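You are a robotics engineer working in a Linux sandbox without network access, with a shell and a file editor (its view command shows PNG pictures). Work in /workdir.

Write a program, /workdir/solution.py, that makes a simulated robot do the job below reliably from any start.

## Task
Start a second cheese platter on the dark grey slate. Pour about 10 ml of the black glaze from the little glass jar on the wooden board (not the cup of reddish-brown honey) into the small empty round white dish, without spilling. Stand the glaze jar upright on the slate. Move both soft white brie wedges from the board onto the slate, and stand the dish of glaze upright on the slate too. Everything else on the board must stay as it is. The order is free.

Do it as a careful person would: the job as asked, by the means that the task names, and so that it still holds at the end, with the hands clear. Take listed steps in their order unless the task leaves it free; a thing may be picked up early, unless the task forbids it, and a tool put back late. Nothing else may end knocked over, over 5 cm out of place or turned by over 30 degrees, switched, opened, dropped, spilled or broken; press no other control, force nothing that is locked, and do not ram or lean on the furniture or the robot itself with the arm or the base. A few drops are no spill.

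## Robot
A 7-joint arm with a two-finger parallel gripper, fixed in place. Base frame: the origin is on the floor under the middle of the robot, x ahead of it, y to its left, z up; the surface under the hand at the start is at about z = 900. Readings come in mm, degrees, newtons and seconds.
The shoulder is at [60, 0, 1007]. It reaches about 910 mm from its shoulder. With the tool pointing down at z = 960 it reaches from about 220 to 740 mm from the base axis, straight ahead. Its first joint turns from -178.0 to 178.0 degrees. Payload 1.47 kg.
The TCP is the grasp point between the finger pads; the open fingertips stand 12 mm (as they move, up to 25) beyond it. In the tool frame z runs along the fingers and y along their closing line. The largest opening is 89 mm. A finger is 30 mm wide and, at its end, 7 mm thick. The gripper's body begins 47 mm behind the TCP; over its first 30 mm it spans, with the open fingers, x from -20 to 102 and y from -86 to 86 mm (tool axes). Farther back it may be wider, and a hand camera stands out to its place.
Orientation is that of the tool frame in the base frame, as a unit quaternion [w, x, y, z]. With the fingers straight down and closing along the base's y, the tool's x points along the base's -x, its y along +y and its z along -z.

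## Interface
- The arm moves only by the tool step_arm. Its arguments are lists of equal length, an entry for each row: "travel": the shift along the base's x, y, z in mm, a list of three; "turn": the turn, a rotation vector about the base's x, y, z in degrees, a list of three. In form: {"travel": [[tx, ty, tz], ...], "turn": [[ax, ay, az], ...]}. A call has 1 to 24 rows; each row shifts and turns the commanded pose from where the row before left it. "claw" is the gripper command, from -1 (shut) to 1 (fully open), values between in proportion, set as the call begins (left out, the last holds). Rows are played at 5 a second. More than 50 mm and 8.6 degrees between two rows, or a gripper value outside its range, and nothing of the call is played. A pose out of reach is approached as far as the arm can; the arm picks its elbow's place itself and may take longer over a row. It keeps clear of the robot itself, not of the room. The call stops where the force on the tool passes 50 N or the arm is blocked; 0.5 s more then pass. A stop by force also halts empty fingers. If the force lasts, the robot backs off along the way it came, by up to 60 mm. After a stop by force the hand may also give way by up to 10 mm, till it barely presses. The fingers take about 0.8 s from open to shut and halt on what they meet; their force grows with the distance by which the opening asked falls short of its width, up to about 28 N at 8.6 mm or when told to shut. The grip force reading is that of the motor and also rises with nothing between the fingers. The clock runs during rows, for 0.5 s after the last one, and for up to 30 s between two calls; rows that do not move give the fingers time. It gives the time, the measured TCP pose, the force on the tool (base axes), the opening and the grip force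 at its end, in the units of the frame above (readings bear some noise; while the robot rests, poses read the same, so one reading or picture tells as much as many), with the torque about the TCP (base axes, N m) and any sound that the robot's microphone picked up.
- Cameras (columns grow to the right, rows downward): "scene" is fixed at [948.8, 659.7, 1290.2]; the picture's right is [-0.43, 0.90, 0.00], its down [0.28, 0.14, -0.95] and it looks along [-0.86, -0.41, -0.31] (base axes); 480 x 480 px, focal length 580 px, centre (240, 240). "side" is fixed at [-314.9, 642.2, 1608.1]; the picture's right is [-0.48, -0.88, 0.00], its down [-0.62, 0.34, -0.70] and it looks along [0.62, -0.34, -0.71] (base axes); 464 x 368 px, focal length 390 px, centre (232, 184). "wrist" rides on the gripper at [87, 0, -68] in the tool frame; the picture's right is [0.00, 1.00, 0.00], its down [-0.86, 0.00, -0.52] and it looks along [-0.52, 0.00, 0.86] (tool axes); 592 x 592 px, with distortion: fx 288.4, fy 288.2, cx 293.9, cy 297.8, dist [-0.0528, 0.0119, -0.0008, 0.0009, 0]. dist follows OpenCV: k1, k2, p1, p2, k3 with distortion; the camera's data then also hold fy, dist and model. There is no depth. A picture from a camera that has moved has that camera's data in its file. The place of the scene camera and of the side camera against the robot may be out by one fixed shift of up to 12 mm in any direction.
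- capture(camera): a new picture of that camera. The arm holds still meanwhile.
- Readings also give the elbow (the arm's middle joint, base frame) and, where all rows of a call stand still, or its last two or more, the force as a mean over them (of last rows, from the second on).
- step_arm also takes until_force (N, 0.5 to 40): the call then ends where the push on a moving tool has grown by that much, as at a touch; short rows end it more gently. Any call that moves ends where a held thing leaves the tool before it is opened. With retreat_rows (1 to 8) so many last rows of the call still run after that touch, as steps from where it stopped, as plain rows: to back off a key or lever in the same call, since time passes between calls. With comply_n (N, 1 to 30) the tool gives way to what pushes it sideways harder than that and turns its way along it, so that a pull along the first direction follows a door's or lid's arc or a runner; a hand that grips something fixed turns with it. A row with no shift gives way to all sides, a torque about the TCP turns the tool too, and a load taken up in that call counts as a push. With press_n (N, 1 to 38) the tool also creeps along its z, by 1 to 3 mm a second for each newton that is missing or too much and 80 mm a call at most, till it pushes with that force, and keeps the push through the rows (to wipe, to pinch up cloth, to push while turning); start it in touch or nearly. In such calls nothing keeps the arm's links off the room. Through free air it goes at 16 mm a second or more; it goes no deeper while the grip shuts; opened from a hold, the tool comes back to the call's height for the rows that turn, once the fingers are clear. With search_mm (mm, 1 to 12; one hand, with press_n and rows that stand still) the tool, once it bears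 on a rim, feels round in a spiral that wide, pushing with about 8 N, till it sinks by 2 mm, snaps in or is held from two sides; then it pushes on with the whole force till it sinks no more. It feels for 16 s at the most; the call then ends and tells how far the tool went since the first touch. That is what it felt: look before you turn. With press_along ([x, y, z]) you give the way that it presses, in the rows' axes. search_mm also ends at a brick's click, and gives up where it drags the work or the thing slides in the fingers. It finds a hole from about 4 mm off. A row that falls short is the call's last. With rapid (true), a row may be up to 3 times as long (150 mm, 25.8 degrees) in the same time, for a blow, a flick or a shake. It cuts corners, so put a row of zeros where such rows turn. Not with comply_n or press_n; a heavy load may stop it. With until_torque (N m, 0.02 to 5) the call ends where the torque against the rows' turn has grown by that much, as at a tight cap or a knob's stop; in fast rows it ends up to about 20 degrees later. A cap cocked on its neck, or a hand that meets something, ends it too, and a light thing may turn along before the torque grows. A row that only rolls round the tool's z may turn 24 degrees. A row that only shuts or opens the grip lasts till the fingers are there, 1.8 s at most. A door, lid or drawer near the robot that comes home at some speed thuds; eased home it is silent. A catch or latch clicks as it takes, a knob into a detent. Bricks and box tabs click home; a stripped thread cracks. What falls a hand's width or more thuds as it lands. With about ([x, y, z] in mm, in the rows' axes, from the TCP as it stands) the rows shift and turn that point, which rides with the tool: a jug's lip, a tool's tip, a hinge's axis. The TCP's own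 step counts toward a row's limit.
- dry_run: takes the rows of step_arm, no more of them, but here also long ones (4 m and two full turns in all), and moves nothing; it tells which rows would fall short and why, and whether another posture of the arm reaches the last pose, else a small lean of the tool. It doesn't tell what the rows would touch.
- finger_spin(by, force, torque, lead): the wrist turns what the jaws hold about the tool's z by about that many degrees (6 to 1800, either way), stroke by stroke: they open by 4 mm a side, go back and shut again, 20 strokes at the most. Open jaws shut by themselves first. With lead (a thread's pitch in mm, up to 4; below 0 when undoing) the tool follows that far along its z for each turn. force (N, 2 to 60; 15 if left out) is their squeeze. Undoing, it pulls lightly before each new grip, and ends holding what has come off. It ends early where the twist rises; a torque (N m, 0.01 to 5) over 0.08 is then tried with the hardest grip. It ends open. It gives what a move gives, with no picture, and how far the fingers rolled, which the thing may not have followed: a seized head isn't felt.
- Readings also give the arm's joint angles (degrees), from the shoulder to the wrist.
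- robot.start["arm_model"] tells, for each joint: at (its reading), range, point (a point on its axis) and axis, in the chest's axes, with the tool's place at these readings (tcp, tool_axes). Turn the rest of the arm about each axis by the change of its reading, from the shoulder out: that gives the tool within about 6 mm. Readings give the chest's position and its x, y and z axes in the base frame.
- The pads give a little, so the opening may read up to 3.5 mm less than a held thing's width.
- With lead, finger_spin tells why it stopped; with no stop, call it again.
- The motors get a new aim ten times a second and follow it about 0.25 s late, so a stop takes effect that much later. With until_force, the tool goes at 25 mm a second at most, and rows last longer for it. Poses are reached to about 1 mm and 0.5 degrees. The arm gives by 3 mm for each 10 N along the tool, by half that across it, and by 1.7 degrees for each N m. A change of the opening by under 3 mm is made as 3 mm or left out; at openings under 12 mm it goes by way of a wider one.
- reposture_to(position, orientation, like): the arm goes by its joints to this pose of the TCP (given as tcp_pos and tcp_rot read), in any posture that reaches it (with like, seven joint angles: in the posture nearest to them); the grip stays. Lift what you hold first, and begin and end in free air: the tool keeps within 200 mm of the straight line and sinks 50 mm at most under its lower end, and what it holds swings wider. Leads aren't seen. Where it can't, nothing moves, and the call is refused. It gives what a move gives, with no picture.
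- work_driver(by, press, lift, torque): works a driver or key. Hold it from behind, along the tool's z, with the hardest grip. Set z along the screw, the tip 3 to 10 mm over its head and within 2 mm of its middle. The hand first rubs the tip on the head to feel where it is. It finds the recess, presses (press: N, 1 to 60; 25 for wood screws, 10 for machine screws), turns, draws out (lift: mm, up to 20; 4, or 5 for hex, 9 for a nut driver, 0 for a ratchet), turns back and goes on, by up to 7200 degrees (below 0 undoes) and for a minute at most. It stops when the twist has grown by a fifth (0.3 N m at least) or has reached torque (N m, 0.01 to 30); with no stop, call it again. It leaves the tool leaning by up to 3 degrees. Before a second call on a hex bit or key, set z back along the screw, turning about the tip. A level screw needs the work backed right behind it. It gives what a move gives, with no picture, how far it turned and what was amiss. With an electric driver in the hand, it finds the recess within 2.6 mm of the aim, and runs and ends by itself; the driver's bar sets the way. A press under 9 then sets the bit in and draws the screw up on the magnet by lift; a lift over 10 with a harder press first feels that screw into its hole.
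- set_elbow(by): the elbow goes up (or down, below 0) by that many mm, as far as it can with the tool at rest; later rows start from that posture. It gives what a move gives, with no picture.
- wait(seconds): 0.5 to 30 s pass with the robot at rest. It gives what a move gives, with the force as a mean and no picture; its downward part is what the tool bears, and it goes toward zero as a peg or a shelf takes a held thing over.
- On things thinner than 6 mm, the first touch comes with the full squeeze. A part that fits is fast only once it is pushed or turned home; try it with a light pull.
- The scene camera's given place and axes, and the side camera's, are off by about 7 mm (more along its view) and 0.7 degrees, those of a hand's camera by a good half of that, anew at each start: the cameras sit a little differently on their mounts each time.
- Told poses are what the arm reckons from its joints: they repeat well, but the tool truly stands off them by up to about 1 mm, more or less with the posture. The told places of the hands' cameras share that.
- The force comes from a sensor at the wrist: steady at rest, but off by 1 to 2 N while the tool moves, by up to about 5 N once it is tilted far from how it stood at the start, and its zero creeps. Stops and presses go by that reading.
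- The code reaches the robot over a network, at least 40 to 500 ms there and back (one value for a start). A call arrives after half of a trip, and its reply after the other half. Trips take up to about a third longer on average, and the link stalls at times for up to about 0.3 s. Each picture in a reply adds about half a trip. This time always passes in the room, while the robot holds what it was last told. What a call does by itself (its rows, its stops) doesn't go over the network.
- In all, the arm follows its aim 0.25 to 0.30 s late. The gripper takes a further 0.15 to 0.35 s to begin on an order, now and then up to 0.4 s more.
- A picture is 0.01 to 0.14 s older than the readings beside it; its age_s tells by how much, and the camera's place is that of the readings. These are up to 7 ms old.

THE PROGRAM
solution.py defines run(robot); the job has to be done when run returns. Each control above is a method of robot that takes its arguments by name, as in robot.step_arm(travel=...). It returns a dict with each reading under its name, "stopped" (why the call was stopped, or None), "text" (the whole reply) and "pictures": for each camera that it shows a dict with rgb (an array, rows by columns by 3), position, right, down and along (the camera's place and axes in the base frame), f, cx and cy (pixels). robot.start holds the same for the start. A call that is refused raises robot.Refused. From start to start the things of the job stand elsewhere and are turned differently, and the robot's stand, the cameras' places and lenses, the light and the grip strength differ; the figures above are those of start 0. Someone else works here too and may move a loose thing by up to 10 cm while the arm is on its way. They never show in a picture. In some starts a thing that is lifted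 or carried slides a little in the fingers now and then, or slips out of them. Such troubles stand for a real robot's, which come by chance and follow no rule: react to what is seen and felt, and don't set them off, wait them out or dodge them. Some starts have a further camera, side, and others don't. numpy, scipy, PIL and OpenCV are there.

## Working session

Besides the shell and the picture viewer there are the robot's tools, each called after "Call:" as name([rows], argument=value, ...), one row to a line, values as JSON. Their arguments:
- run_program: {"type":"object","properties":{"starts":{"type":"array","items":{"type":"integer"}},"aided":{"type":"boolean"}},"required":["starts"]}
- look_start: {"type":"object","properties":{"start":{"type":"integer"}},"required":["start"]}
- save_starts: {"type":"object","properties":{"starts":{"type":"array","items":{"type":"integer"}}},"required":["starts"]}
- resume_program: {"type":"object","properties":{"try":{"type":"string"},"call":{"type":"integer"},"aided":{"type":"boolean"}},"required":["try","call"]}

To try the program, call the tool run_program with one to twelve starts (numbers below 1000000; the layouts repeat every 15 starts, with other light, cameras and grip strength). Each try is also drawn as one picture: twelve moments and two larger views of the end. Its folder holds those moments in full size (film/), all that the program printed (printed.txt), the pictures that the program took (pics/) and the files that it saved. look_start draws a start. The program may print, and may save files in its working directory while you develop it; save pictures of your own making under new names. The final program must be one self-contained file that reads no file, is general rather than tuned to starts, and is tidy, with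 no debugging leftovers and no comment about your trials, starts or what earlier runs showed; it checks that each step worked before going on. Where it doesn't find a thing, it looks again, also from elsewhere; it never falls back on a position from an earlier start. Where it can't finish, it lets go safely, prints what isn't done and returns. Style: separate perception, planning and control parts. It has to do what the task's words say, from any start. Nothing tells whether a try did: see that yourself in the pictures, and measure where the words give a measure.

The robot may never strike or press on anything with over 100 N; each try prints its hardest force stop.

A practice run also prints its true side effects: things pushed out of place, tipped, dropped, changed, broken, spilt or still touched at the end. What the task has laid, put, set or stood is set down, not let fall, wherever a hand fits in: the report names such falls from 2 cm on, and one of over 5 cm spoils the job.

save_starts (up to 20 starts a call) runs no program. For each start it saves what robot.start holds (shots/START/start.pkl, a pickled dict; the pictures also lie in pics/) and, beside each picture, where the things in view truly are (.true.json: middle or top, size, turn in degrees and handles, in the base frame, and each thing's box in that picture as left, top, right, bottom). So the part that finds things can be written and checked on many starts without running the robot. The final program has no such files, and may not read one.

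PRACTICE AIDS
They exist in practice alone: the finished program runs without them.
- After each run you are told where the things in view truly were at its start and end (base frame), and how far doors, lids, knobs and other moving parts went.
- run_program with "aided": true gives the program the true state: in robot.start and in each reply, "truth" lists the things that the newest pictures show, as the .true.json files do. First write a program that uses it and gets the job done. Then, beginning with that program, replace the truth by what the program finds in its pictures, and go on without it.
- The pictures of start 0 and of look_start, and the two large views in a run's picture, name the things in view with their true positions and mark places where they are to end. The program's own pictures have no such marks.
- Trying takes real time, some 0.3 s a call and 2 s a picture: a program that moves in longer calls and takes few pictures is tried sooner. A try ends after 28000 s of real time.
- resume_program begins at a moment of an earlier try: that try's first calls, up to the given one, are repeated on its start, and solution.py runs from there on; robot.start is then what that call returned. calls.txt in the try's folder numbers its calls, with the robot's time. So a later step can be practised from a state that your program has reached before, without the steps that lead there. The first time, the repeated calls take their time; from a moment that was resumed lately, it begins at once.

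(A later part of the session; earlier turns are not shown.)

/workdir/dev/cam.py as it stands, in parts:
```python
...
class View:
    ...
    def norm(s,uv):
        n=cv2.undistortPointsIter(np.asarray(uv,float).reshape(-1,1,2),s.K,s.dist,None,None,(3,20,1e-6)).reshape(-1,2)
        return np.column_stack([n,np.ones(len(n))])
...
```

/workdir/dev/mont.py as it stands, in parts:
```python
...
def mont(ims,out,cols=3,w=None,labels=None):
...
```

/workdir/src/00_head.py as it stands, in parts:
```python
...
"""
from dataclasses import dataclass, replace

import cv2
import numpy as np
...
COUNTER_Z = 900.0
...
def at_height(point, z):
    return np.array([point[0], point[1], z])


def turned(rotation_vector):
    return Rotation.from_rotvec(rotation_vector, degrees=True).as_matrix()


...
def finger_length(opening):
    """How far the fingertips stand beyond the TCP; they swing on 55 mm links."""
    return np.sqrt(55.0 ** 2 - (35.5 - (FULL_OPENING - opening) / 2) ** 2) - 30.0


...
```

```bash
cd /workdir; cat dev/cam.py dev/mont.py dev/p7.py; ls runs/012_start15 runs/012_start15/pics
```

```text
import json,cv2,numpy as np
from scipy.spatial.transform import Rotation as Rot
from scipy.optimize import least_squares
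def loadpic(f):
    d=json.load(open(f[:-4]+'.json')); d['rgb']=cv2.imread(f)[:,:,::-1].copy(); return d
class View:
    def __init__(s,p,fix=np.zeros(6)):
        s.rgb=p['rgb']; s.p0=np.array(p['position'],float)
        s.R0=Rot.from_matrix(np.column_stack([p['right'],p['down'],p['along']])).as_matrix()
        s.K=np.array([[p['f'],0,p['cx']],[0,p.get('fy',p['f']),p['cy']],[0,0,1.]]); s.dist=np.array(p.get('dist',np.zeros(5)),float)
        s.fix(fix)
    def fix(s,x):
        s.p=s.p0+s.R0@x[:3]; s.R=s.R0@Rot.from_rotvec(np.radians(x[3:6])).as_matrix()
    def norm(s,uv):
        n=cv2.undistortPointsIter(np.asarray(uv,float).reshape(-1,1,2),s.K,s.dist,None,None,(3,20,1e-6)).reshape(-1,2)
        return np.column_stack([n,np.ones(len(n))])
    def onz(s,uv,z):
        d=s.norm(uv)@s.R.T; return s.p+d*((z-s.p[2])/d[:,2])[:,None]
    def proj(s,P):
        c=(np.asarray(P,float)-s.p)@s.R; x=c[...,0]/c[...,2]; y=c[...,1]/c[...,2]; r=x*x+y*y
        k1,k2,p1,p2,k3=s.dist; g=1+r*(k1+r*(k2+r*k3))
        u=x*g+2*p1*x*y+p2*(r+2*x*x); v=y*g+p1*(r+2*y*y)+2*p2*x*y
        return np.stack([u*s.K[0,0]+s.K[0,2],v*s.K[1,1]+s.K[1,2]],-1)
    def ortho(s,c,z,half,res):
        g=np.arange(-half,half+1e-6,res); X,Y=np.meshgrid(c[0]+g,c[1]+g)
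        uv=s.proj(np.stack([X,Y,np.full_like(X,z)],-1)).astype(np.float32)
        return cv2.remap(s.rgb,uv[...,0],uv[...,1],cv2.INTER_CUBIC)
def tri(p1,d1,p2,d2):
    d1=d1/np.linalg.norm(d1,axis=1,keepdims=True); d2=d2/np.linalg.norm(d2,axis=1,keepdims=True)
    b=p2-p1; c=(d1*d2).sum(1); e=(b*d1).sum(-1); f=(b*d2).sum(-1)
    t1=(e-c*f)/(1-c*c+1e-9); t2=(c*e-f)/(1-c*c+1e-9)
    n=np.cross(d1,d2); n/=np.linalg.norm(n,axis=1,keepdims=True)+1e-9
    return (p1+d1*t1[:,None]+p2+d2*t2[:,None])/2,(b*n).sum(-1),(t1+t2)/2
def calib(views,verbose=True):
    sift=cv2.SIFT_create(contrastThreshold=0.015,enable_precise_upscale=True); F=[]
    for v in views:
        m=np.full(v.rgb.shape[:2],255,np.uint8); m[500:]=0
        k,d=sift.detectAndCompute(cv2.cvtColor(v.rgb,cv2.COLOR_RGB2GRAY),m); F.append((v.norm([p.pt for p in k]),d))
    M=[]
    for i in range(len(views)):
        for j in range(i):
            mm=[(a.queryIdx,a.trainIdx) for a,b in cv2.BFMatcher().knnMatch(F[i][1],F[j][1],k=2) if a.distance<0.75*b.distance]
            if len(mm)<10: continue
            mm=np.array(mm); a,b=F[i][0][mm[:,0]],F[j][0][mm[:,1]]
            P,e,t=tri(views[i].p,a@views[i].R.T,views[j].p,b@views[j].R.T)
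            ok=(abs(e)<12)&(P[:,2]>870)&(P[:,2]<980)&(t>50)
            if ok.sum()>8: M.append((i,j,a[ok],b[ok]))
    def res(x):
        for v in views: v.fix(x)
        out=[]
        for i,j,a,b in M:
            P,e,t=tri(views[i].p,a@views[i].R.T,views[j].p,b@views[j].R.T); out.append(e/t*288)
        return np.concatenate(out+[x[:3]/4,x[3:]/0.4])
    r=least_squares(res,np.zeros(6),loss='cauchy',f_scale=0.7); e=res(r.x)
    if verbose: print('pairs',[(i,j,len(a)) for i,j,a,b in M],'\nx',r.x.round(2),'med',np.median(abs(e)).round(2),'was',np.median(abs(res(np.zeros(6)))).round(2))
    res(r.x)
    P=np.vstack([tri(views[i].p,a@views[i].R.T,views[j].p,b@views[j].R.T)[0] for i,j,a,b in M])
    return r.x,P
import sys,cv2,numpy as np
def mont(ims,out,cols=3,w=None,labels=None):
    ims=[cv2.imread(i) if isinstance(i,str) else i.copy() for i in ims]
    w=w or ims[0].shape[1]
    ims=[cv2.resize(i,(w,int(round(w*i.shape[0]/i.shape[1]))),interpolation=cv2.INTER_AREA if i.shape[1]>w else cv2.INTER_CUBIC) for i in ims]
    h=max(i.shape[0] for i in ims)
    ims=[cv2.copyMakeBorder(i,0,h-i.shape[0],0,0,0) for i in ims]
    if labels:
        for i,l in zip(ims,labels): cv2.putText(i,str(l),(4,16),0,0.5,(0,0,255),1,cv2.LINE_AA)
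    while len(ims)%cols: ims.append(np.zeros_like(ims[0]))
    cv2.imwrite(out,np.vstack([np.hstack(ims[r:r+cols]) for r in range(0,len(ims),cols)]))
if __name__=='__main__':
    out,cols,w=sys.argv[1],int(sys.argv[2]),int(sys.argv[3]); fs=sys.argv[4:]
    mont(fs,out,cols,w,[f.split('/')[-1][:-4] for f in fs])
import pickle
def things(o,name): return [t for t in o['truth'] if t['name']==name]
def run(robot):
    a=Arm(robot); s=robot.start; log=[]
    p,R=a.measured(); cam=R.T@(s['pictures']['wrist']['position']-p)
    def snap(tag):
        o=robot.capture(camera='wrist'); p,R=a.measured()
        log.append(dict(tag=tag,pic=o['pictures']['wrist'],truth=o['truth'],pos=p,rot=R,opening=a.opening))
        print(tag,np.round(p-a.pose.pos,1),np.round(turn_between(R,a.pose.rot),1),round(a.pose.heading-bearing(a.pose.pos)),a.pose.lean,round(reach_margin(a.pose)),a.reading['joint angles'])
        return o
    jar=np.array(things(s,'small glaze jar')[0]['centre']); W=[np.array(t['centre']) for t in things(s,'brie wedge')]
    board=np.mean(W,0); b=bearing(board)
    def over(az,r=420,z=1330): return at_height(SHOULDER,z)+toward(az)*r
    a.repose(viewing_pose(cam,over(b-35))); snap('o0')
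    a.go(viewing_pose(cam,over(b))); snap('o1')
    a.go(viewing_pose(cam,over(b+40))); o=snap('o2')
    for i,(sw,lean,off,z) in enumerate([(55,20,-60,1190),(0,50,-130,1170),(-55,20,-60,1190),(0,25,-20,1130)]):
        eye=at_height(board,z)+toward(b)*off
        a.go(best_reachable([(k,pose_with(cam,eye-toward(b)*k,b+sw,lean)) for k in range(0,200,20)])); snap('c%d'%i)
    a.go(viewing_pose(cam,at_height(W[0],1100))); snap('w0')
    a.go(viewing_pose(cam,at_height(jar,1110))); o=snap('j')
    dish=np.array(things(o,'dip dish')[0]['centre'])
    a.go(viewing_pose(cam,at_height(dish,1120))); snap('d')
    sl=np.array([t for t in things(s,'slate') if 'top' in t][0]['top'])
    a.go(viewing_pose(cam,at_height(sl,1200)-toward(bearing(sl))*40)); snap('s')
    pickle.dump(dict(start=s,log=log),open('log.pkl','wb'))
runs/012_start15:
calls.txt
film
film.png
log.pkl
pics
printed.txt
solution.py

runs/012_start15/pics:
000_scene.json
000_scene.png
000_side.json
000_side.png
000_wrist.json
000_wrist.png
002_wrist.json
002_wrist.png
005_wrist.json
005_wrist.png
007_wrist.json
007_wrist.png
010_wrist.json
010_wrist.png
012_wrist.json
012_wrist.png
015_wrist.json
015_wrist.png
017_wrist.json
017_wrist.png
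019_wrist.json
019_wrist.png
022_wrist.json
022_wrist.png
024_wrist.json
024_wrist.png
027_wrist.json
027_wrist.png
```

```bash
cd /workdir; python dev/mont.py tmp/a.png 4 400 runs/012_start15/pics/000_scene.png runs/012_start15/pics/0*_wrist.png; python dev/mont.py tmp/b.png 4 400 runs/012_start25/pics/0*_wrist.png; python - <<'E'
import pickle
d=pickle.load(open('runs/012_start15/log.pkl','rb'))
print(d['start'].keys())
for t in d['log'][1]['truth']: print(t)
print({k:v for k,v in d['log'][1]['pic'].items() if k!='rgb'})
E
```

```text
dict_keys(['stopped', 'text', 't', 'tcp_pos', 'tcp_rot', 'ft_force', 'wrist_torque', 'gripper_width', 'grasp_force', 'joint angles', 'elbow', 'chest position', 'chest axes', 'truth', 'pictures', 'arm_model'])
{'name': 'small glaze jar', 'centre': [371.0, 579.0, 935.0], 'size': [43.0, 42.0, 39.0], 'yaw': -45.0, 'tilt': 0, 'foot_top_z': [916.0, 955.0]}
{'name': 'dip dish', 'centre': [37.0, 535.0, 915.0], 'size': [85.0, 83.0, 30.0], 'yaw': -28.0, 'tilt': 0, 'foot_top_z': [900.0, 930.0]}
{'name': 'slate', 'top': [316.0, 207.0, 909.0], 'size': [276.0, 180.0], 'yaw': 144.0}
{'name': 'brie wedge', 'centre': [451.0, 514.0, 926.0], 'corners': [[464.0, 553.0, 926.0], [464.0, 553.0, 926.0], [426.0, 499.0, 927.0], [460.0, 486.0, 925.0]], 'top_z': 935.0}
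{'name': 'brie wedge', 'centre': [439.0, 560.0, 926.0], 'corners': [[479.0, 568.0, 930.0], [418.0, 576.0, 925.0], [415.0, 536.0, 926.0], [480.0, 563.0, 921.0]], 'top_z': 935.0}
{'name': 'slate', 'centre': [316.0, 207.0, 904.0], 'size': [300.0, 200.0, 9.0], 'yaw': 144.0, 'tilt': 0, 'foot_top_z': [900.0, 909.0]}
{'name': 'cheese crumb', 'centre': [475.0, 418.0, 918.0], 'size': [11.0, 6.0, 4.0], 'yaw': -45.0, 'tilt': 0, 'foot_top_z': [916.0, 920.0]}
{'name': 'cranberry cheese block', 'centre': [512.0, 437.0, 933.0], 'size': [53.0, 69.0, 14.0], 'yaw': -47.0, 'tilt': 21, 'foot_top_z': [912.0, 955.0]}
{'name': 'cranberry cheese block', 'centre': [535.0, 419.0, 922.0], 'size': [70.0, 72.0, 12.0], 'yaw': -45.0, 'tilt': 0, 'foot_top_z': [916.0, 928.0]}
{'name': 'almond', 'centre': [515.0, 504.0, 951.0], 'size': [17.0, 10.0, 8.0], 'yaw': -92.0, 'tilt': 84, 'foot_top_z': [943.0, 959.0]}
{'name': 'cashew', 'centre': [528.0, 504.0, 959.0], 'size': [20.0, 11.0, 10.0], 'yaw': 46.0, 'tilt': 5, 'foot_top_z': [954.0, 965.0]}
{'name': 'almond', 'centre': [536.0, 487.0, 951.0], 'size': [19.0, 13.0, 8.0], 'yaw': 159.0, 'tilt': 4, 'foot_top_z': [946.0, 956.0]}
{'name': 'almond', 'centre': [523.0, 502.0, 950.0], 'size': [22.0, 13.0, 9.0], 'yaw': -107.0, 'tilt': 33, 'foot_top_z': [942.0, 959.0]}
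{'name': 'almond', 'centre': [522.0, 521.0, 959.0], 'size': [20.0, 12.0, 9.0], 'yaw': 50.0, 'tilt': 41, 'foot_top_z': [949.0, 970.0]}
{'name': 'peanut', 'centre': [516.0, 518.0, 952.0], 'size': [13.0, 8.0, 8.0], 'yaw': -96.0, 'tilt': 13, 'foot_top_z': [947.0, 957.0]}
{'name': 'almond', 'centre': [539.0, 503.0, 957.0], 'size': [18.0, 10.0, 8.0], 'yaw': 42.0, 'tilt': 13, 'foot_top_z': [951.0, 962.0]}
{'position': array([ 302.1,  342.4, 1330.1]), 'right': array([ 0.812 , -0.5837,  0.0034]), 'down': array([-0.5836, -0.8117,  0.0219]), 'along': array([-0.01  , -0.0198, -0.9998]), 'f': 288.4, 'cx': 293.9, 'cy': 297.8, 'fy': 288.2, 'dist': array([-0.0528,  0.0119, -0.0008,  0.0009,  0.    ]), 'model': 'radial', 'age_s': 0.071}
```

View /workdir/tmp/a.png

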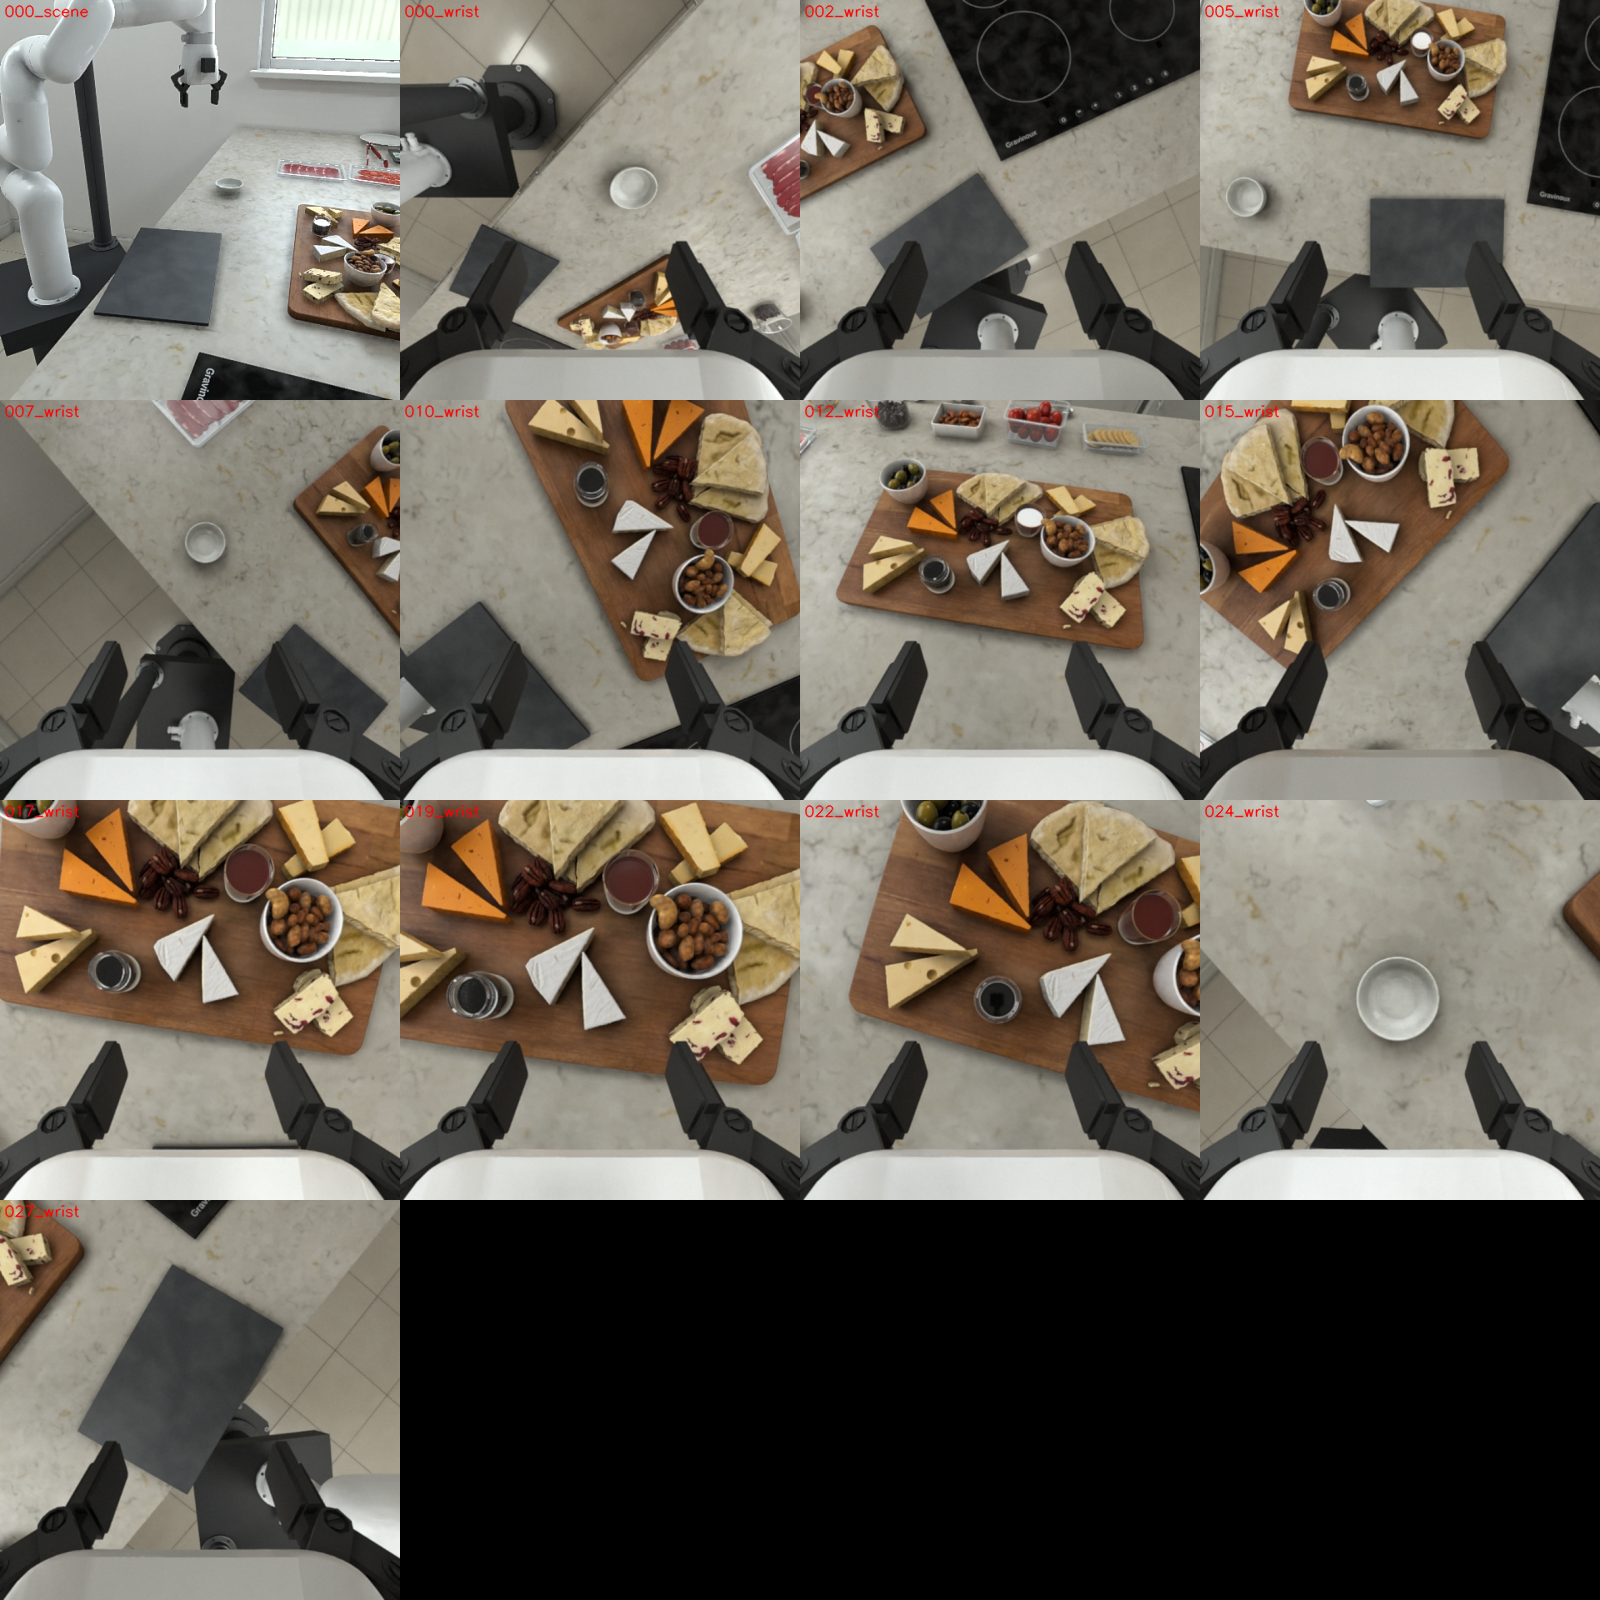

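View /workdir/tmp/b.png

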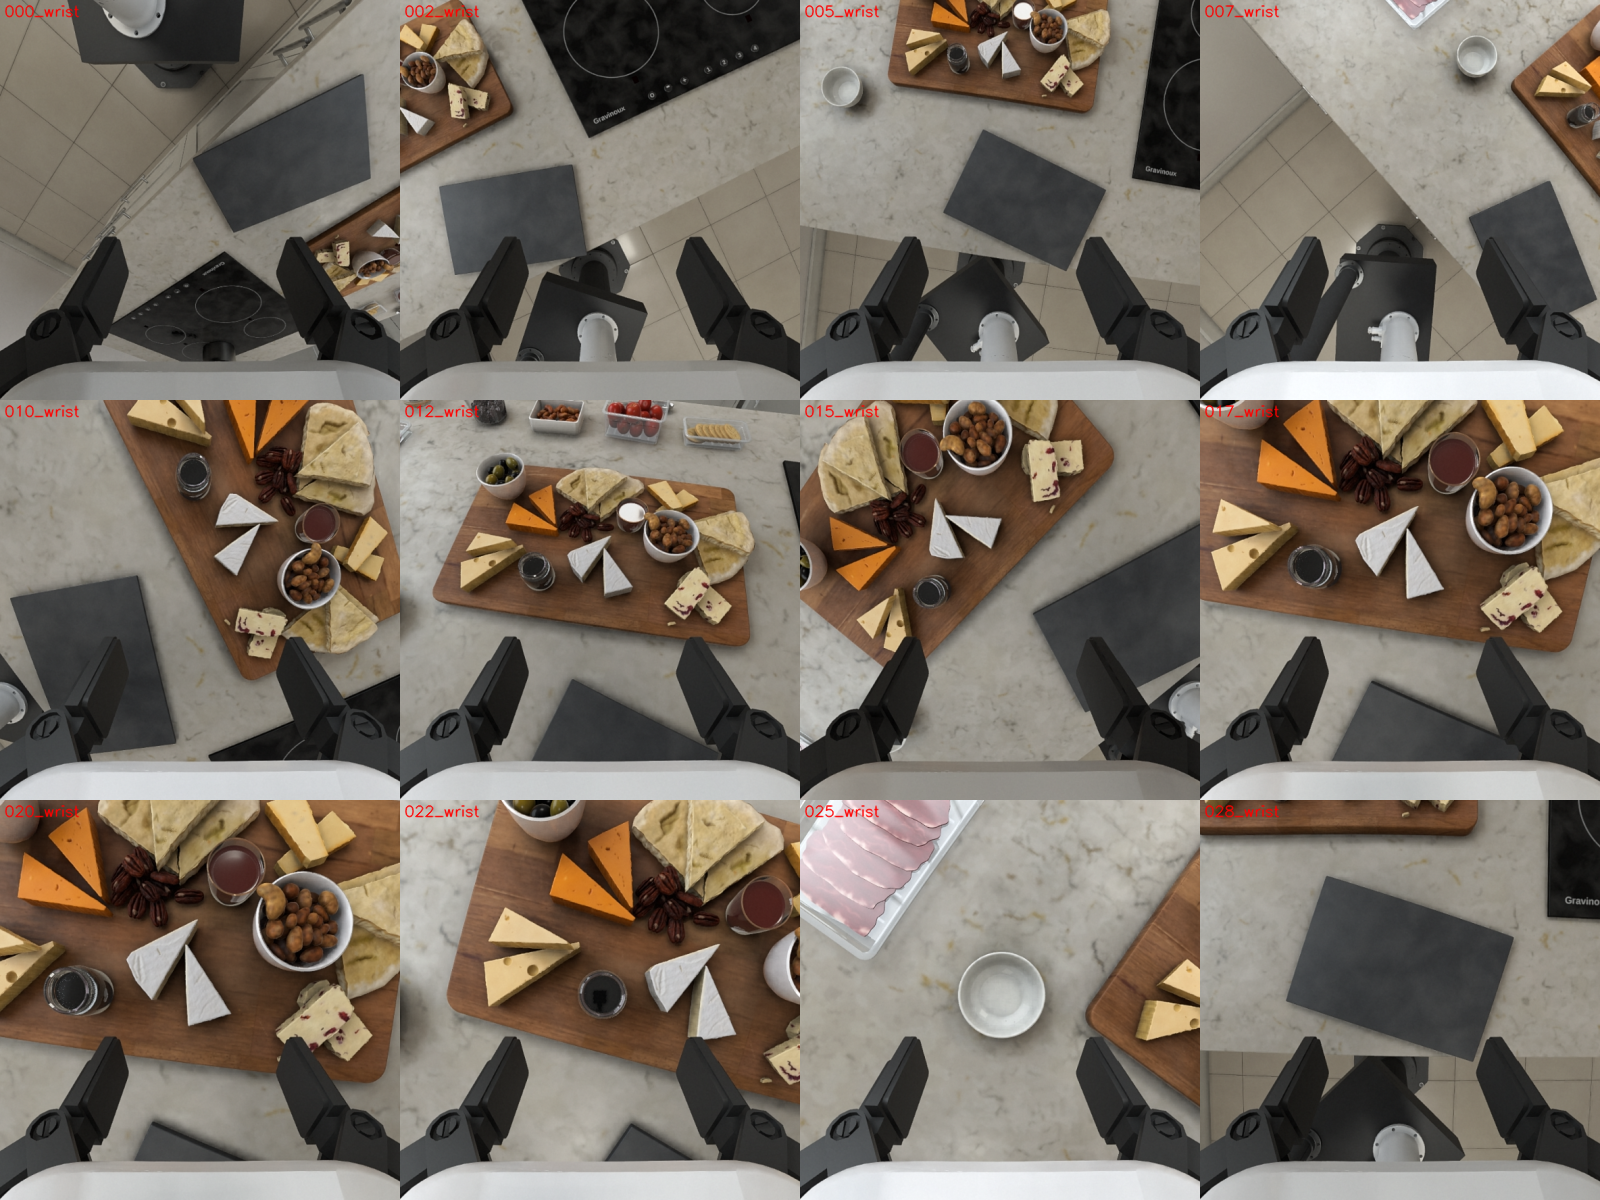

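```bash
cd /workdir; cat > src/10_camera.py <<'E'
# ------------------------------------------------------------------ perception: cameras

@dataclass
class Plan:
    """A picture redrawn as a map of one level plane; rows run along x and columns along y."""
    rgb: np.ndarray
    seen: np.ndarray
    corner: np.ndarray
    step: float

    def points(self, rows, columns):
        return self.corner + self.step * np.stack([rows, columns, np.zeros_like(rows)], -1)

    def sample(self, layer, points):
        """The values of `layer`, an array of the map's shape, at these points."""
        cells = (np.asarray(points)[..., :2] - self.corner[:2]) / self.step
        return ndimage.map_coordinates(layer.astype(np.float32), np.moveaxis(cells, -1, 0), order=1)

    @property
    def grid(self):
        return self.points(*np.indices(self.seen.shape))

    @property
    def grey(self):
        return self.rgb.mean(axis=2)

    @property
    def saturation(self):
        return np.ptp(self.rgb, axis=2) / (self.rgb.max(axis=2) + 0.05)


class View:
    """One picture and its camera. Colours are scaled so that the bare counter reads about 1."""

    def __init__(self, picture, hand=None):
        self.raw = np.ascontiguousarray(picture["rgb"], np.uint8)
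        self.matrix = np.array([[picture["f"], 0, picture["cx"]],
                                [0, picture.get("fy", picture["f"]), picture["cy"]], [0, 0, 1]], float)
        self.distortion = np.array(picture.get("dist", np.zeros(5)), float)
        self.told = (np.array(picture["position"], float),
                     Rotation.from_matrix(np.column_stack([picture[axis] for axis in ("right", "down", "along")])).as_matrix())
        self.correct(np.zeros(6))
        self.clear = np.ones(self.raw.shape[:2], np.uint8)
        if hand is not None:
            self._hide_hand(*hand)
        self.rgb = self.raw.astype(np.float32) / self._white()

    def correct(self, error):
        """Apply the camera's mounting error: a shift and a turn in its own axes."""
        pos, rot = self.told
        self.pos, self.rot = pos + rot @ error[:3], rot @ turned(error[3:])

    def _hide_hand(self, pos, rot, opening):
        inner, tip = opening / 2 - 4.0, finger_length(opening) + 4.0
        finger = [(x, y, z) for x in (-19.0, 19.0) for y, z in
                  ((inner, tip), (inner + 18.0, tip), (inner + 28.0, -22.0), (inner, -25.0))]
        link = [(x, y, z) for x in (-21.0, 21.0) for y, z in
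                ((inner, -20.0), (inner + 30.0, -18.0), (85.0, -50.0), (22.0, -47.0))]
        body = [(x, y, z) for y in (-90.0, -45.0, 0.0, 45.0, 90.0) for x, z in ((38.0, -44.0), (25.0, -75.0))]
        for part in (finger, link, body):
            for mirror in (1.0, -1.0):
                pixels = self.pixels(pos + (np.array(part) * [1.0, mirror, 1.0]) @ rot.T)
                cv2.fillConvexPoly(self.clear, cv2.convexHull(pixels.astype(np.int32)), 0)

    def _white(self):
        colours = self.raw[self.clear > 0][::7].astype(np.float32)
        top = colours.max(axis=1)
        plain = colours[np.ptp(colours, axis=1) < 0.22 * top]
        return np.median(plain[plain.mean(axis=1) >= 0.6 * np.percentile(plain.mean(axis=1), 97)], axis=0)

    def pixels(self, points):
        local = (np.asarray(points, float) - self.pos) @ self.rot
        depth = np.maximum(local[..., 2], 1.0)
        x, y = np.clip(local[..., 0] / depth, -2, 2), np.clip(local[..., 1] / depth, -2, 2)
        k1, k2, p1, p2, k3 = self.distortion
        r = x * x + y * y
        gain = 1 + r * (k1 + r * (k2 + r * k3))
        bent = np.stack([x * gain + 2 * p1 * x * y + p2 * (r + 2 * x * x),
                         y * gain + 2 * p2 * x * y + p1 * (r + 2 * y * y)], -1)
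        return bent * self.matrix.diagonal()[:2] + self.matrix[:2, 2]

    def rays(self, pixels):
        """Unit rays through these pixels, in the camera's own axes."""
        flat = cv2.undistortPointsIter(np.asarray(pixels, float).reshape(-1, 1, 2), self.matrix, self.distortion,
                                       None, None, (cv2.TERM_CRITERIA_COUNT, 20, 0.0)).reshape(-1, 2)
        rays = np.column_stack([flat, np.ones(len(flat))])
        return rays / np.linalg.norm(rays, axis=1, keepdims=True)

    def colours(self, points):
        """The colours at a two-dimensional array of points, and which of them are in sight."""
        pixels = self.pixels(points).astype(np.float32)
        return (cv2.remap(self.rgb, pixels, None, cv2.INTER_LINEAR),
                cv2.remap(self.clear, pixels, None, cv2.INTER_NEAREST) > 0)

    def plan(self, centre, half, step):
        """The map of a square about `centre`, at its height."""
        cells = 2 * int(half / step) + 1
        corner = centre - step * (cells // 2) * np.array([1.0, 1.0, 0.0])
        plan = Plan(None, np.empty((cells, cells), bool), corner, step)
        plan.rgb, plan.seen = self.colours(plan.grid)
        return plan


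def meet_rays(a, rays_a, b, rays_b):
    """Where pairs of rays from two views come closest, and by how many pixels they miss."""
    da, db, base = rays_a @ a.rot.T, rays_b @ b.rot.T, b.pos - a.pos
    c = np.sum(da * db, axis=1)
    reach = (da @ base - c * (db @ base)) / (1 - c * c + 1e-9)
    normal = np.cross(da, db)
    gap = normal @ base / (np.linalg.norm(normal, axis=1) + 1e-9)
    return a.pos + da * reach[:, None], gap / np.maximum(reach, 1.0) * a.matrix[0, 0]


def mounting_error(views):
    """The error in the hand camera's mounting that makes these views of one scene agree."""
    sift = cv2.SIFT_create(contrastThreshold=0.015, enable_precise_upscale=True)
    found = [sift.detectAndCompute(cv2.cvtColor(view.raw, cv2.COLOR_RGB2GRAY), view.clear) for view in views]
    marks = [(view, view.rays([spot.pt for spot in spots]), looks)
             for view, (spots, looks) in zip(views, found) if len(spots) > 10]
    pairs = []
    for (a, rays_a, looks_a), (b, rays_b, looks_b) in combinations(marks, 2):
        matches = np.array([(best.queryIdx, best.trainIdx) for best, second in cv2.BFMatcher().knnMatch(looks_a, looks_b, k=2)
                            if best.distance < 0.75 * second.distance], int).reshape(-1, 2)
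        rays_a, rays_b = rays_a[matches[:, 0]], rays_b[matches[:, 1]]
        points, miss = meet_rays(a, rays_a, b, rays_b)
        sound = (np.abs(miss) < 15.0) & (np.abs(points[:, 2] - COUNTER_Z - 25.0) < 55.0)
        if sound.sum() > 8:
            pairs.append((a, rays_a[sound], b, rays_b[sound]))

    def misfit(error):
        for view in views:
            view.correct(error)
        return np.concatenate([meet_rays(*pair)[1] for pair in pairs] + [error[:3] / 4.0, error[3:] / 0.4])

    error = least_squares(misfit, np.zeros(6), loss="cauchy", f_scale=0.7).x
    misfit(error)
    return error
E
python - <<'E'
import re
s=open('src/00_head.py').read()
s=s.replace("from dataclasses import dataclass, replace\n","from dataclasses import dataclass, replace\nfrom itertools import combinations, product\n").replace("from scipy.optimize","from scipy import ndimage\nfrom scipy.optimize")
open('src/00_head.py','w').write(s)
E
cat > dev/lib.py <<'E'
import glob,pickle,sys,time
sys.path.insert(0,'/workdir/dev')
from mont import mont
for _f in sorted(glob.glob('/workdir/src/*.py')): exec(compile(open(_f).read(),_f,'exec'))
def load(run):
    d=pickle.load(open(run+'/log.pkl','rb'))
    V={e['tag']:View(e['pic'],(e['pos'],e['rot'],e['opening'])) for e in d['log']}
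    T={}
    for e in d['log']:
        for t in e.get('truth') or []:
            T.setdefault(e['tag'],{}).setdefault(t['name'],[]).append(t)
    return d,V,T
def bgr(a,g=150): return np.clip(a[...,::-1]*g,0,255).astype(np.uint8).copy()
RUNS=sorted(glob.glob('/workdir/runs/012_start*'))
E
cat > dev/t1.py <<'E'
from lib import *
ims=[]
for r in RUNS:
    d,V,T=load(r)
    print(r[-7:], {k:v._white().round().tolist() for k,v in V.items() if k in('o0','o1','c1','w0','j','s')})
    for sub in (list(V),['o0','o1','o2','c0','c2','c3'],['o0','o1','o2','c0','c1','c2'],['o1','c0','c2'],['o0','o1','o2']):
        for v in V.values(): v.correct(np.zeros(6))
        t=time.time(); e=mounting_error([V[k] for k in sub]); print('  ',len(sub),e.round(2),round(time.time()-t,1))
        if len(sub)>8: pickle.dump(e,open(r+'/err.pkl','wb'))
    v=V['j']; im=v.raw[...,::-1].copy(); im[v.clear==0]=im[v.clear==0]//2+np.array([0,0,100],np.uint8); ims.append(im)
mont(ims,'/workdir/tmp/a.png',4,400)
E
cd dev; python t1.py
```

```text
start15 {'o0': [158.0, 153.0, 140.0], 'o1': [164.0, 160.0, 147.0], 'c1': [159.0, 155.0, 144.0], 'w0': [160.0, 156.0, 145.0], 'j': [163.0, 160.0, 149.0], 's': [154.0, 149.0, 136.0]}
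   11 [ 1.52 -1.58 -6.6   0.06  0.14 -0.03] 1.5
   6 [ 1.64 -1.4  -8.14  0.07  0.12 -0.01] 0.6
   6 [ 1.99 -1.83 -6.79  0.02  0.08 -0.03] 0.6
   3 [ 1.91 -1.43 -7.89  0.06  0.14 -0.1 ] 0.3
   3 [ 2.12 -0.88  0.57 -0.02  0.07 -0.02] 0.2
start16 {'o0': [188.0, 176.0, 160.0], 'o1': [202.0, 188.0, 171.0], 'c1': [198.0, 185.0, 169.0], 'w0': [203.0, 188.0, 171.0], 'j': [208.0, 194.0, 177.0], 's': [175.0, 163.0, 148.0]}
   11 [-3.2   3.    1.56 -0.28  0.06 -0.15] 1.5
   6 [-3.01  3.68 -0.54 -0.22  0.05 -0.19] 0.6
   6 [-5.08  2.79  1.72 -0.29  0.17 -0.16] 0.7
   3 [-2.38  3.21 -0.01 -0.27 -0.11 -0.01] 0.3
   3 [-0.61 -0.75  0.88 -0.14 -0.02 -0.01] 0.2
start17 {'o0': [149.0, 140.0, 127.0], 'o1': [159.0, 151.0, 139.0], 'c1': [155.0, 147.0, 136.0], 'w0': [160.0, 153.0, 143.0], 'j': [172.0, 165.0, 155.0], 's': [147.0, 139.0, 127.0]}
   11 [ 4.32 -2.1   4.69  0.32 -0.16 -0.53] 1.3
   6 [ 4.4  -2.39  5.79  0.32 -0.18 -0.52] 0.6
   6 [ 4.98 -1.91  4.61  0.35 -0.21 -0.52] 0.6
   3 [ 4.42 -1.93  4.29  0.34 -0.23 -0.4 ] 0.3
   3 [ 8.25 -0.75  1.46  0.4  -0.19 -0.01] 0.2
start22 {'o0': [164.0, 151.0, 135.0], 'o1': [182.0, 168.0, 150.0], 'c1': [177.0, 165.0, 148.0], 'w0': [183.0, 170.0, 152.0], 'j': [201.0, 188.0, 170.0], 's': [181.0, 168.0, 151.0]}
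   11 [ 4.43  1.64 -1.62 -0.05  0.28 -0.29] 1.7
   6 [ 4.4   1.69 -2.3  -0.06  0.28 -0.26] 0.7
   6 [ 4.8   1.45 -1.72 -0.09  0.25 -0.26] 0.7
   3 [ 5.49  1.23 -1.4  -0.1   0.17 -0.24] 0.3
   3 [ 5.64  0.06  0.01 -0.06  0.28 -0.08] 0.3
start25 {'o0': [150.0, 145.0, 133.0], 'o1': [153.0, 148.0, 139.0], 'c1': [156.0, 152.0, 143.0], 'w0': [159.0, 155.0, 145.0], 'j': [173.0, 170.0, 162.0], 's': [151.0, 146.0, 136.0]}
   11 [-3.5   1.84  3.1  -0.16  0.46 -0.12] 1.3
   6 [-3.55  2.22  1.36 -0.14  0.48 -0.12] 0.6
   6 [-3.62  1.76  2.58 -0.18  0.46 -0.13] 0.6
   3 [-2.61  2.63  0.34 -0.11  0.27  0.03] 0.2
   3 [-1.    0.06 -0.04 -0.01  0.38  0.04] 0.2
start26 {'o0': [142.0, 132.0, 121.0], 'o1': [164.0, 153.0, 142.0], 'c1': [177.0, 165.0, 153.0], 'w0': [168.0, 157.0, 146.0], 'j': [177.0, 166.0, 157.0], 's': [160.0, 149.0, 137.0]}
   11 [-0.33  0.27 -0.29  0.15  0.36 -0.06] 1.5
   6 [-0.32 -0.35  2.51  0.1   0.36 -0.02] 0.7
   6 [-0.56  0.8  -0.36  0.22  0.38  0.01] 0.7
   3 [ 0.51 -0.05  1.96  0.15  0.2   0.18] 0.3
   3 [0.68 0.1  0.12 0.13 0.32 0.04] 0.2
start28 {'o0': [166.0, 163.0, 157.0], 'o1': [179.0, 177.0, 171.0], 'c1': [182.0, 179.0, 174.0], 'w0': [169.0, 167.0, 161.0], 'j': [222.0, 220.0, 210.0], 's': [165.0, 163.0, 157.0]}
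   11 [ 1.93 -0.28  0.11 -0.11  0.48  0.06] 1.9
   6 [ 1.92 -0.9   2.93 -0.15  0.48  0.14] 0.8
   6 [ 2.18  0.15  0.31 -0.05  0.47  0.15] 0.8
   3 [ 2.1   0.13  0.29 -0.07  0.38  0.41] 0.3
   3 [ 1.23  0.07 -0.27 -0.04  0.4  -0.15] 0.3
start29 {'o0': [157.0, 150.0, 143.0], 'o1': [160.0, 152.0, 145.0], 'c1': [157.0, 149.0, 142.0], 'w0': [158.0, 150.0, 143.0], 'j': [182.0, 173.0, 165.0], 's': [167.0, 159.0, 151.0]}
   11 [ 1.95 -1.19 -7.51 -0.27  0.43  0.08] 1.8
   6 [ 1.89 -1.47 -6.13 -0.28  0.44  0.06] 0.8
   6 [ 2.16 -0.94 -7.04 -0.23  0.41  0.06] 0.7
   3 [  2.45   0.3  -10.87  -0.14   0.27   0.35] 0.3
   3 [ 2.02  0.01 -0.02 -0.19  0.35 -0.11] 0.3
```

View /workdir/tmp/a.png

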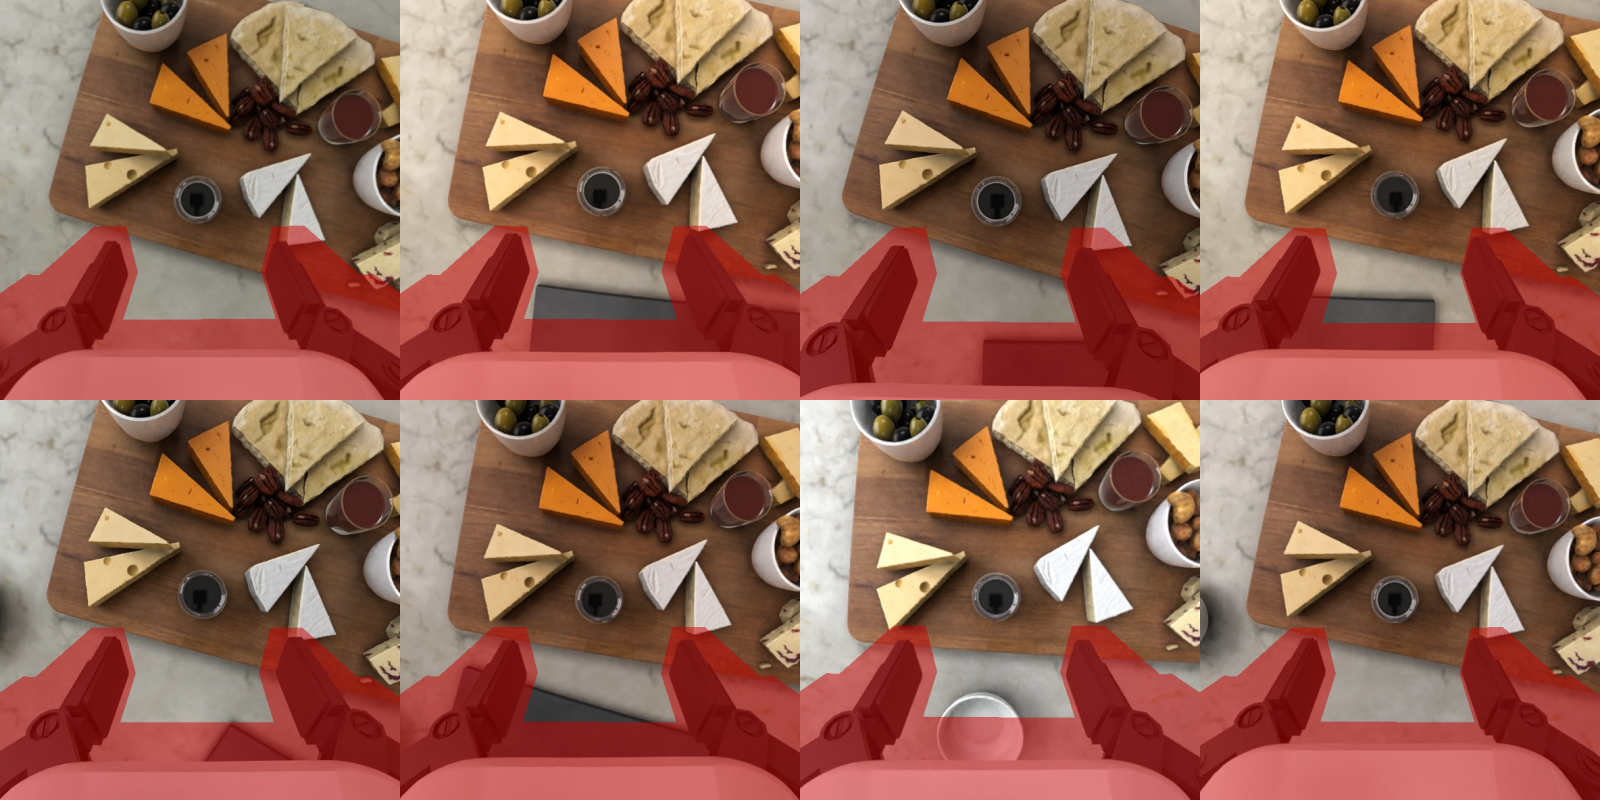

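```bash
cd /workdir/dev; cat >> lib.py <<'E'
def loadc(r):
    d,V,T=load(r); e=pickle.load(open(r+'/err.pkl','rb'))
    for v in V.values(): v.correct(e)
    return d,V,T
def tr(T,name,tag=None):
    for k in ([tag] if tag else T):
        if name in T.get(k,{}): return T[k][name]
E
cat > t2.py <<'E'
from lib import *
ims=[]
for r in RUNS:
    d,V,T=loadc(r)
    j=at_height(tr(T,'small glaze jar','j')[0]['centre'],955)
    for k in ('o1','c0','c1','c2','c3','w0','j'):
        ims.append(bgr(V[k].plan(j,40,0.5).rgb))
    j=at_height(tr(T,'dip dish','d')[0]['centre'],929.5)
    for k in ('o1','o2','d'):
        ims.append(bgr(V[k].plan(j,60,0.75).rgb))
mont(ims,'/workdir/tmp/a.png',10,160)
E
python t2.py
```

```text
(no output)
```

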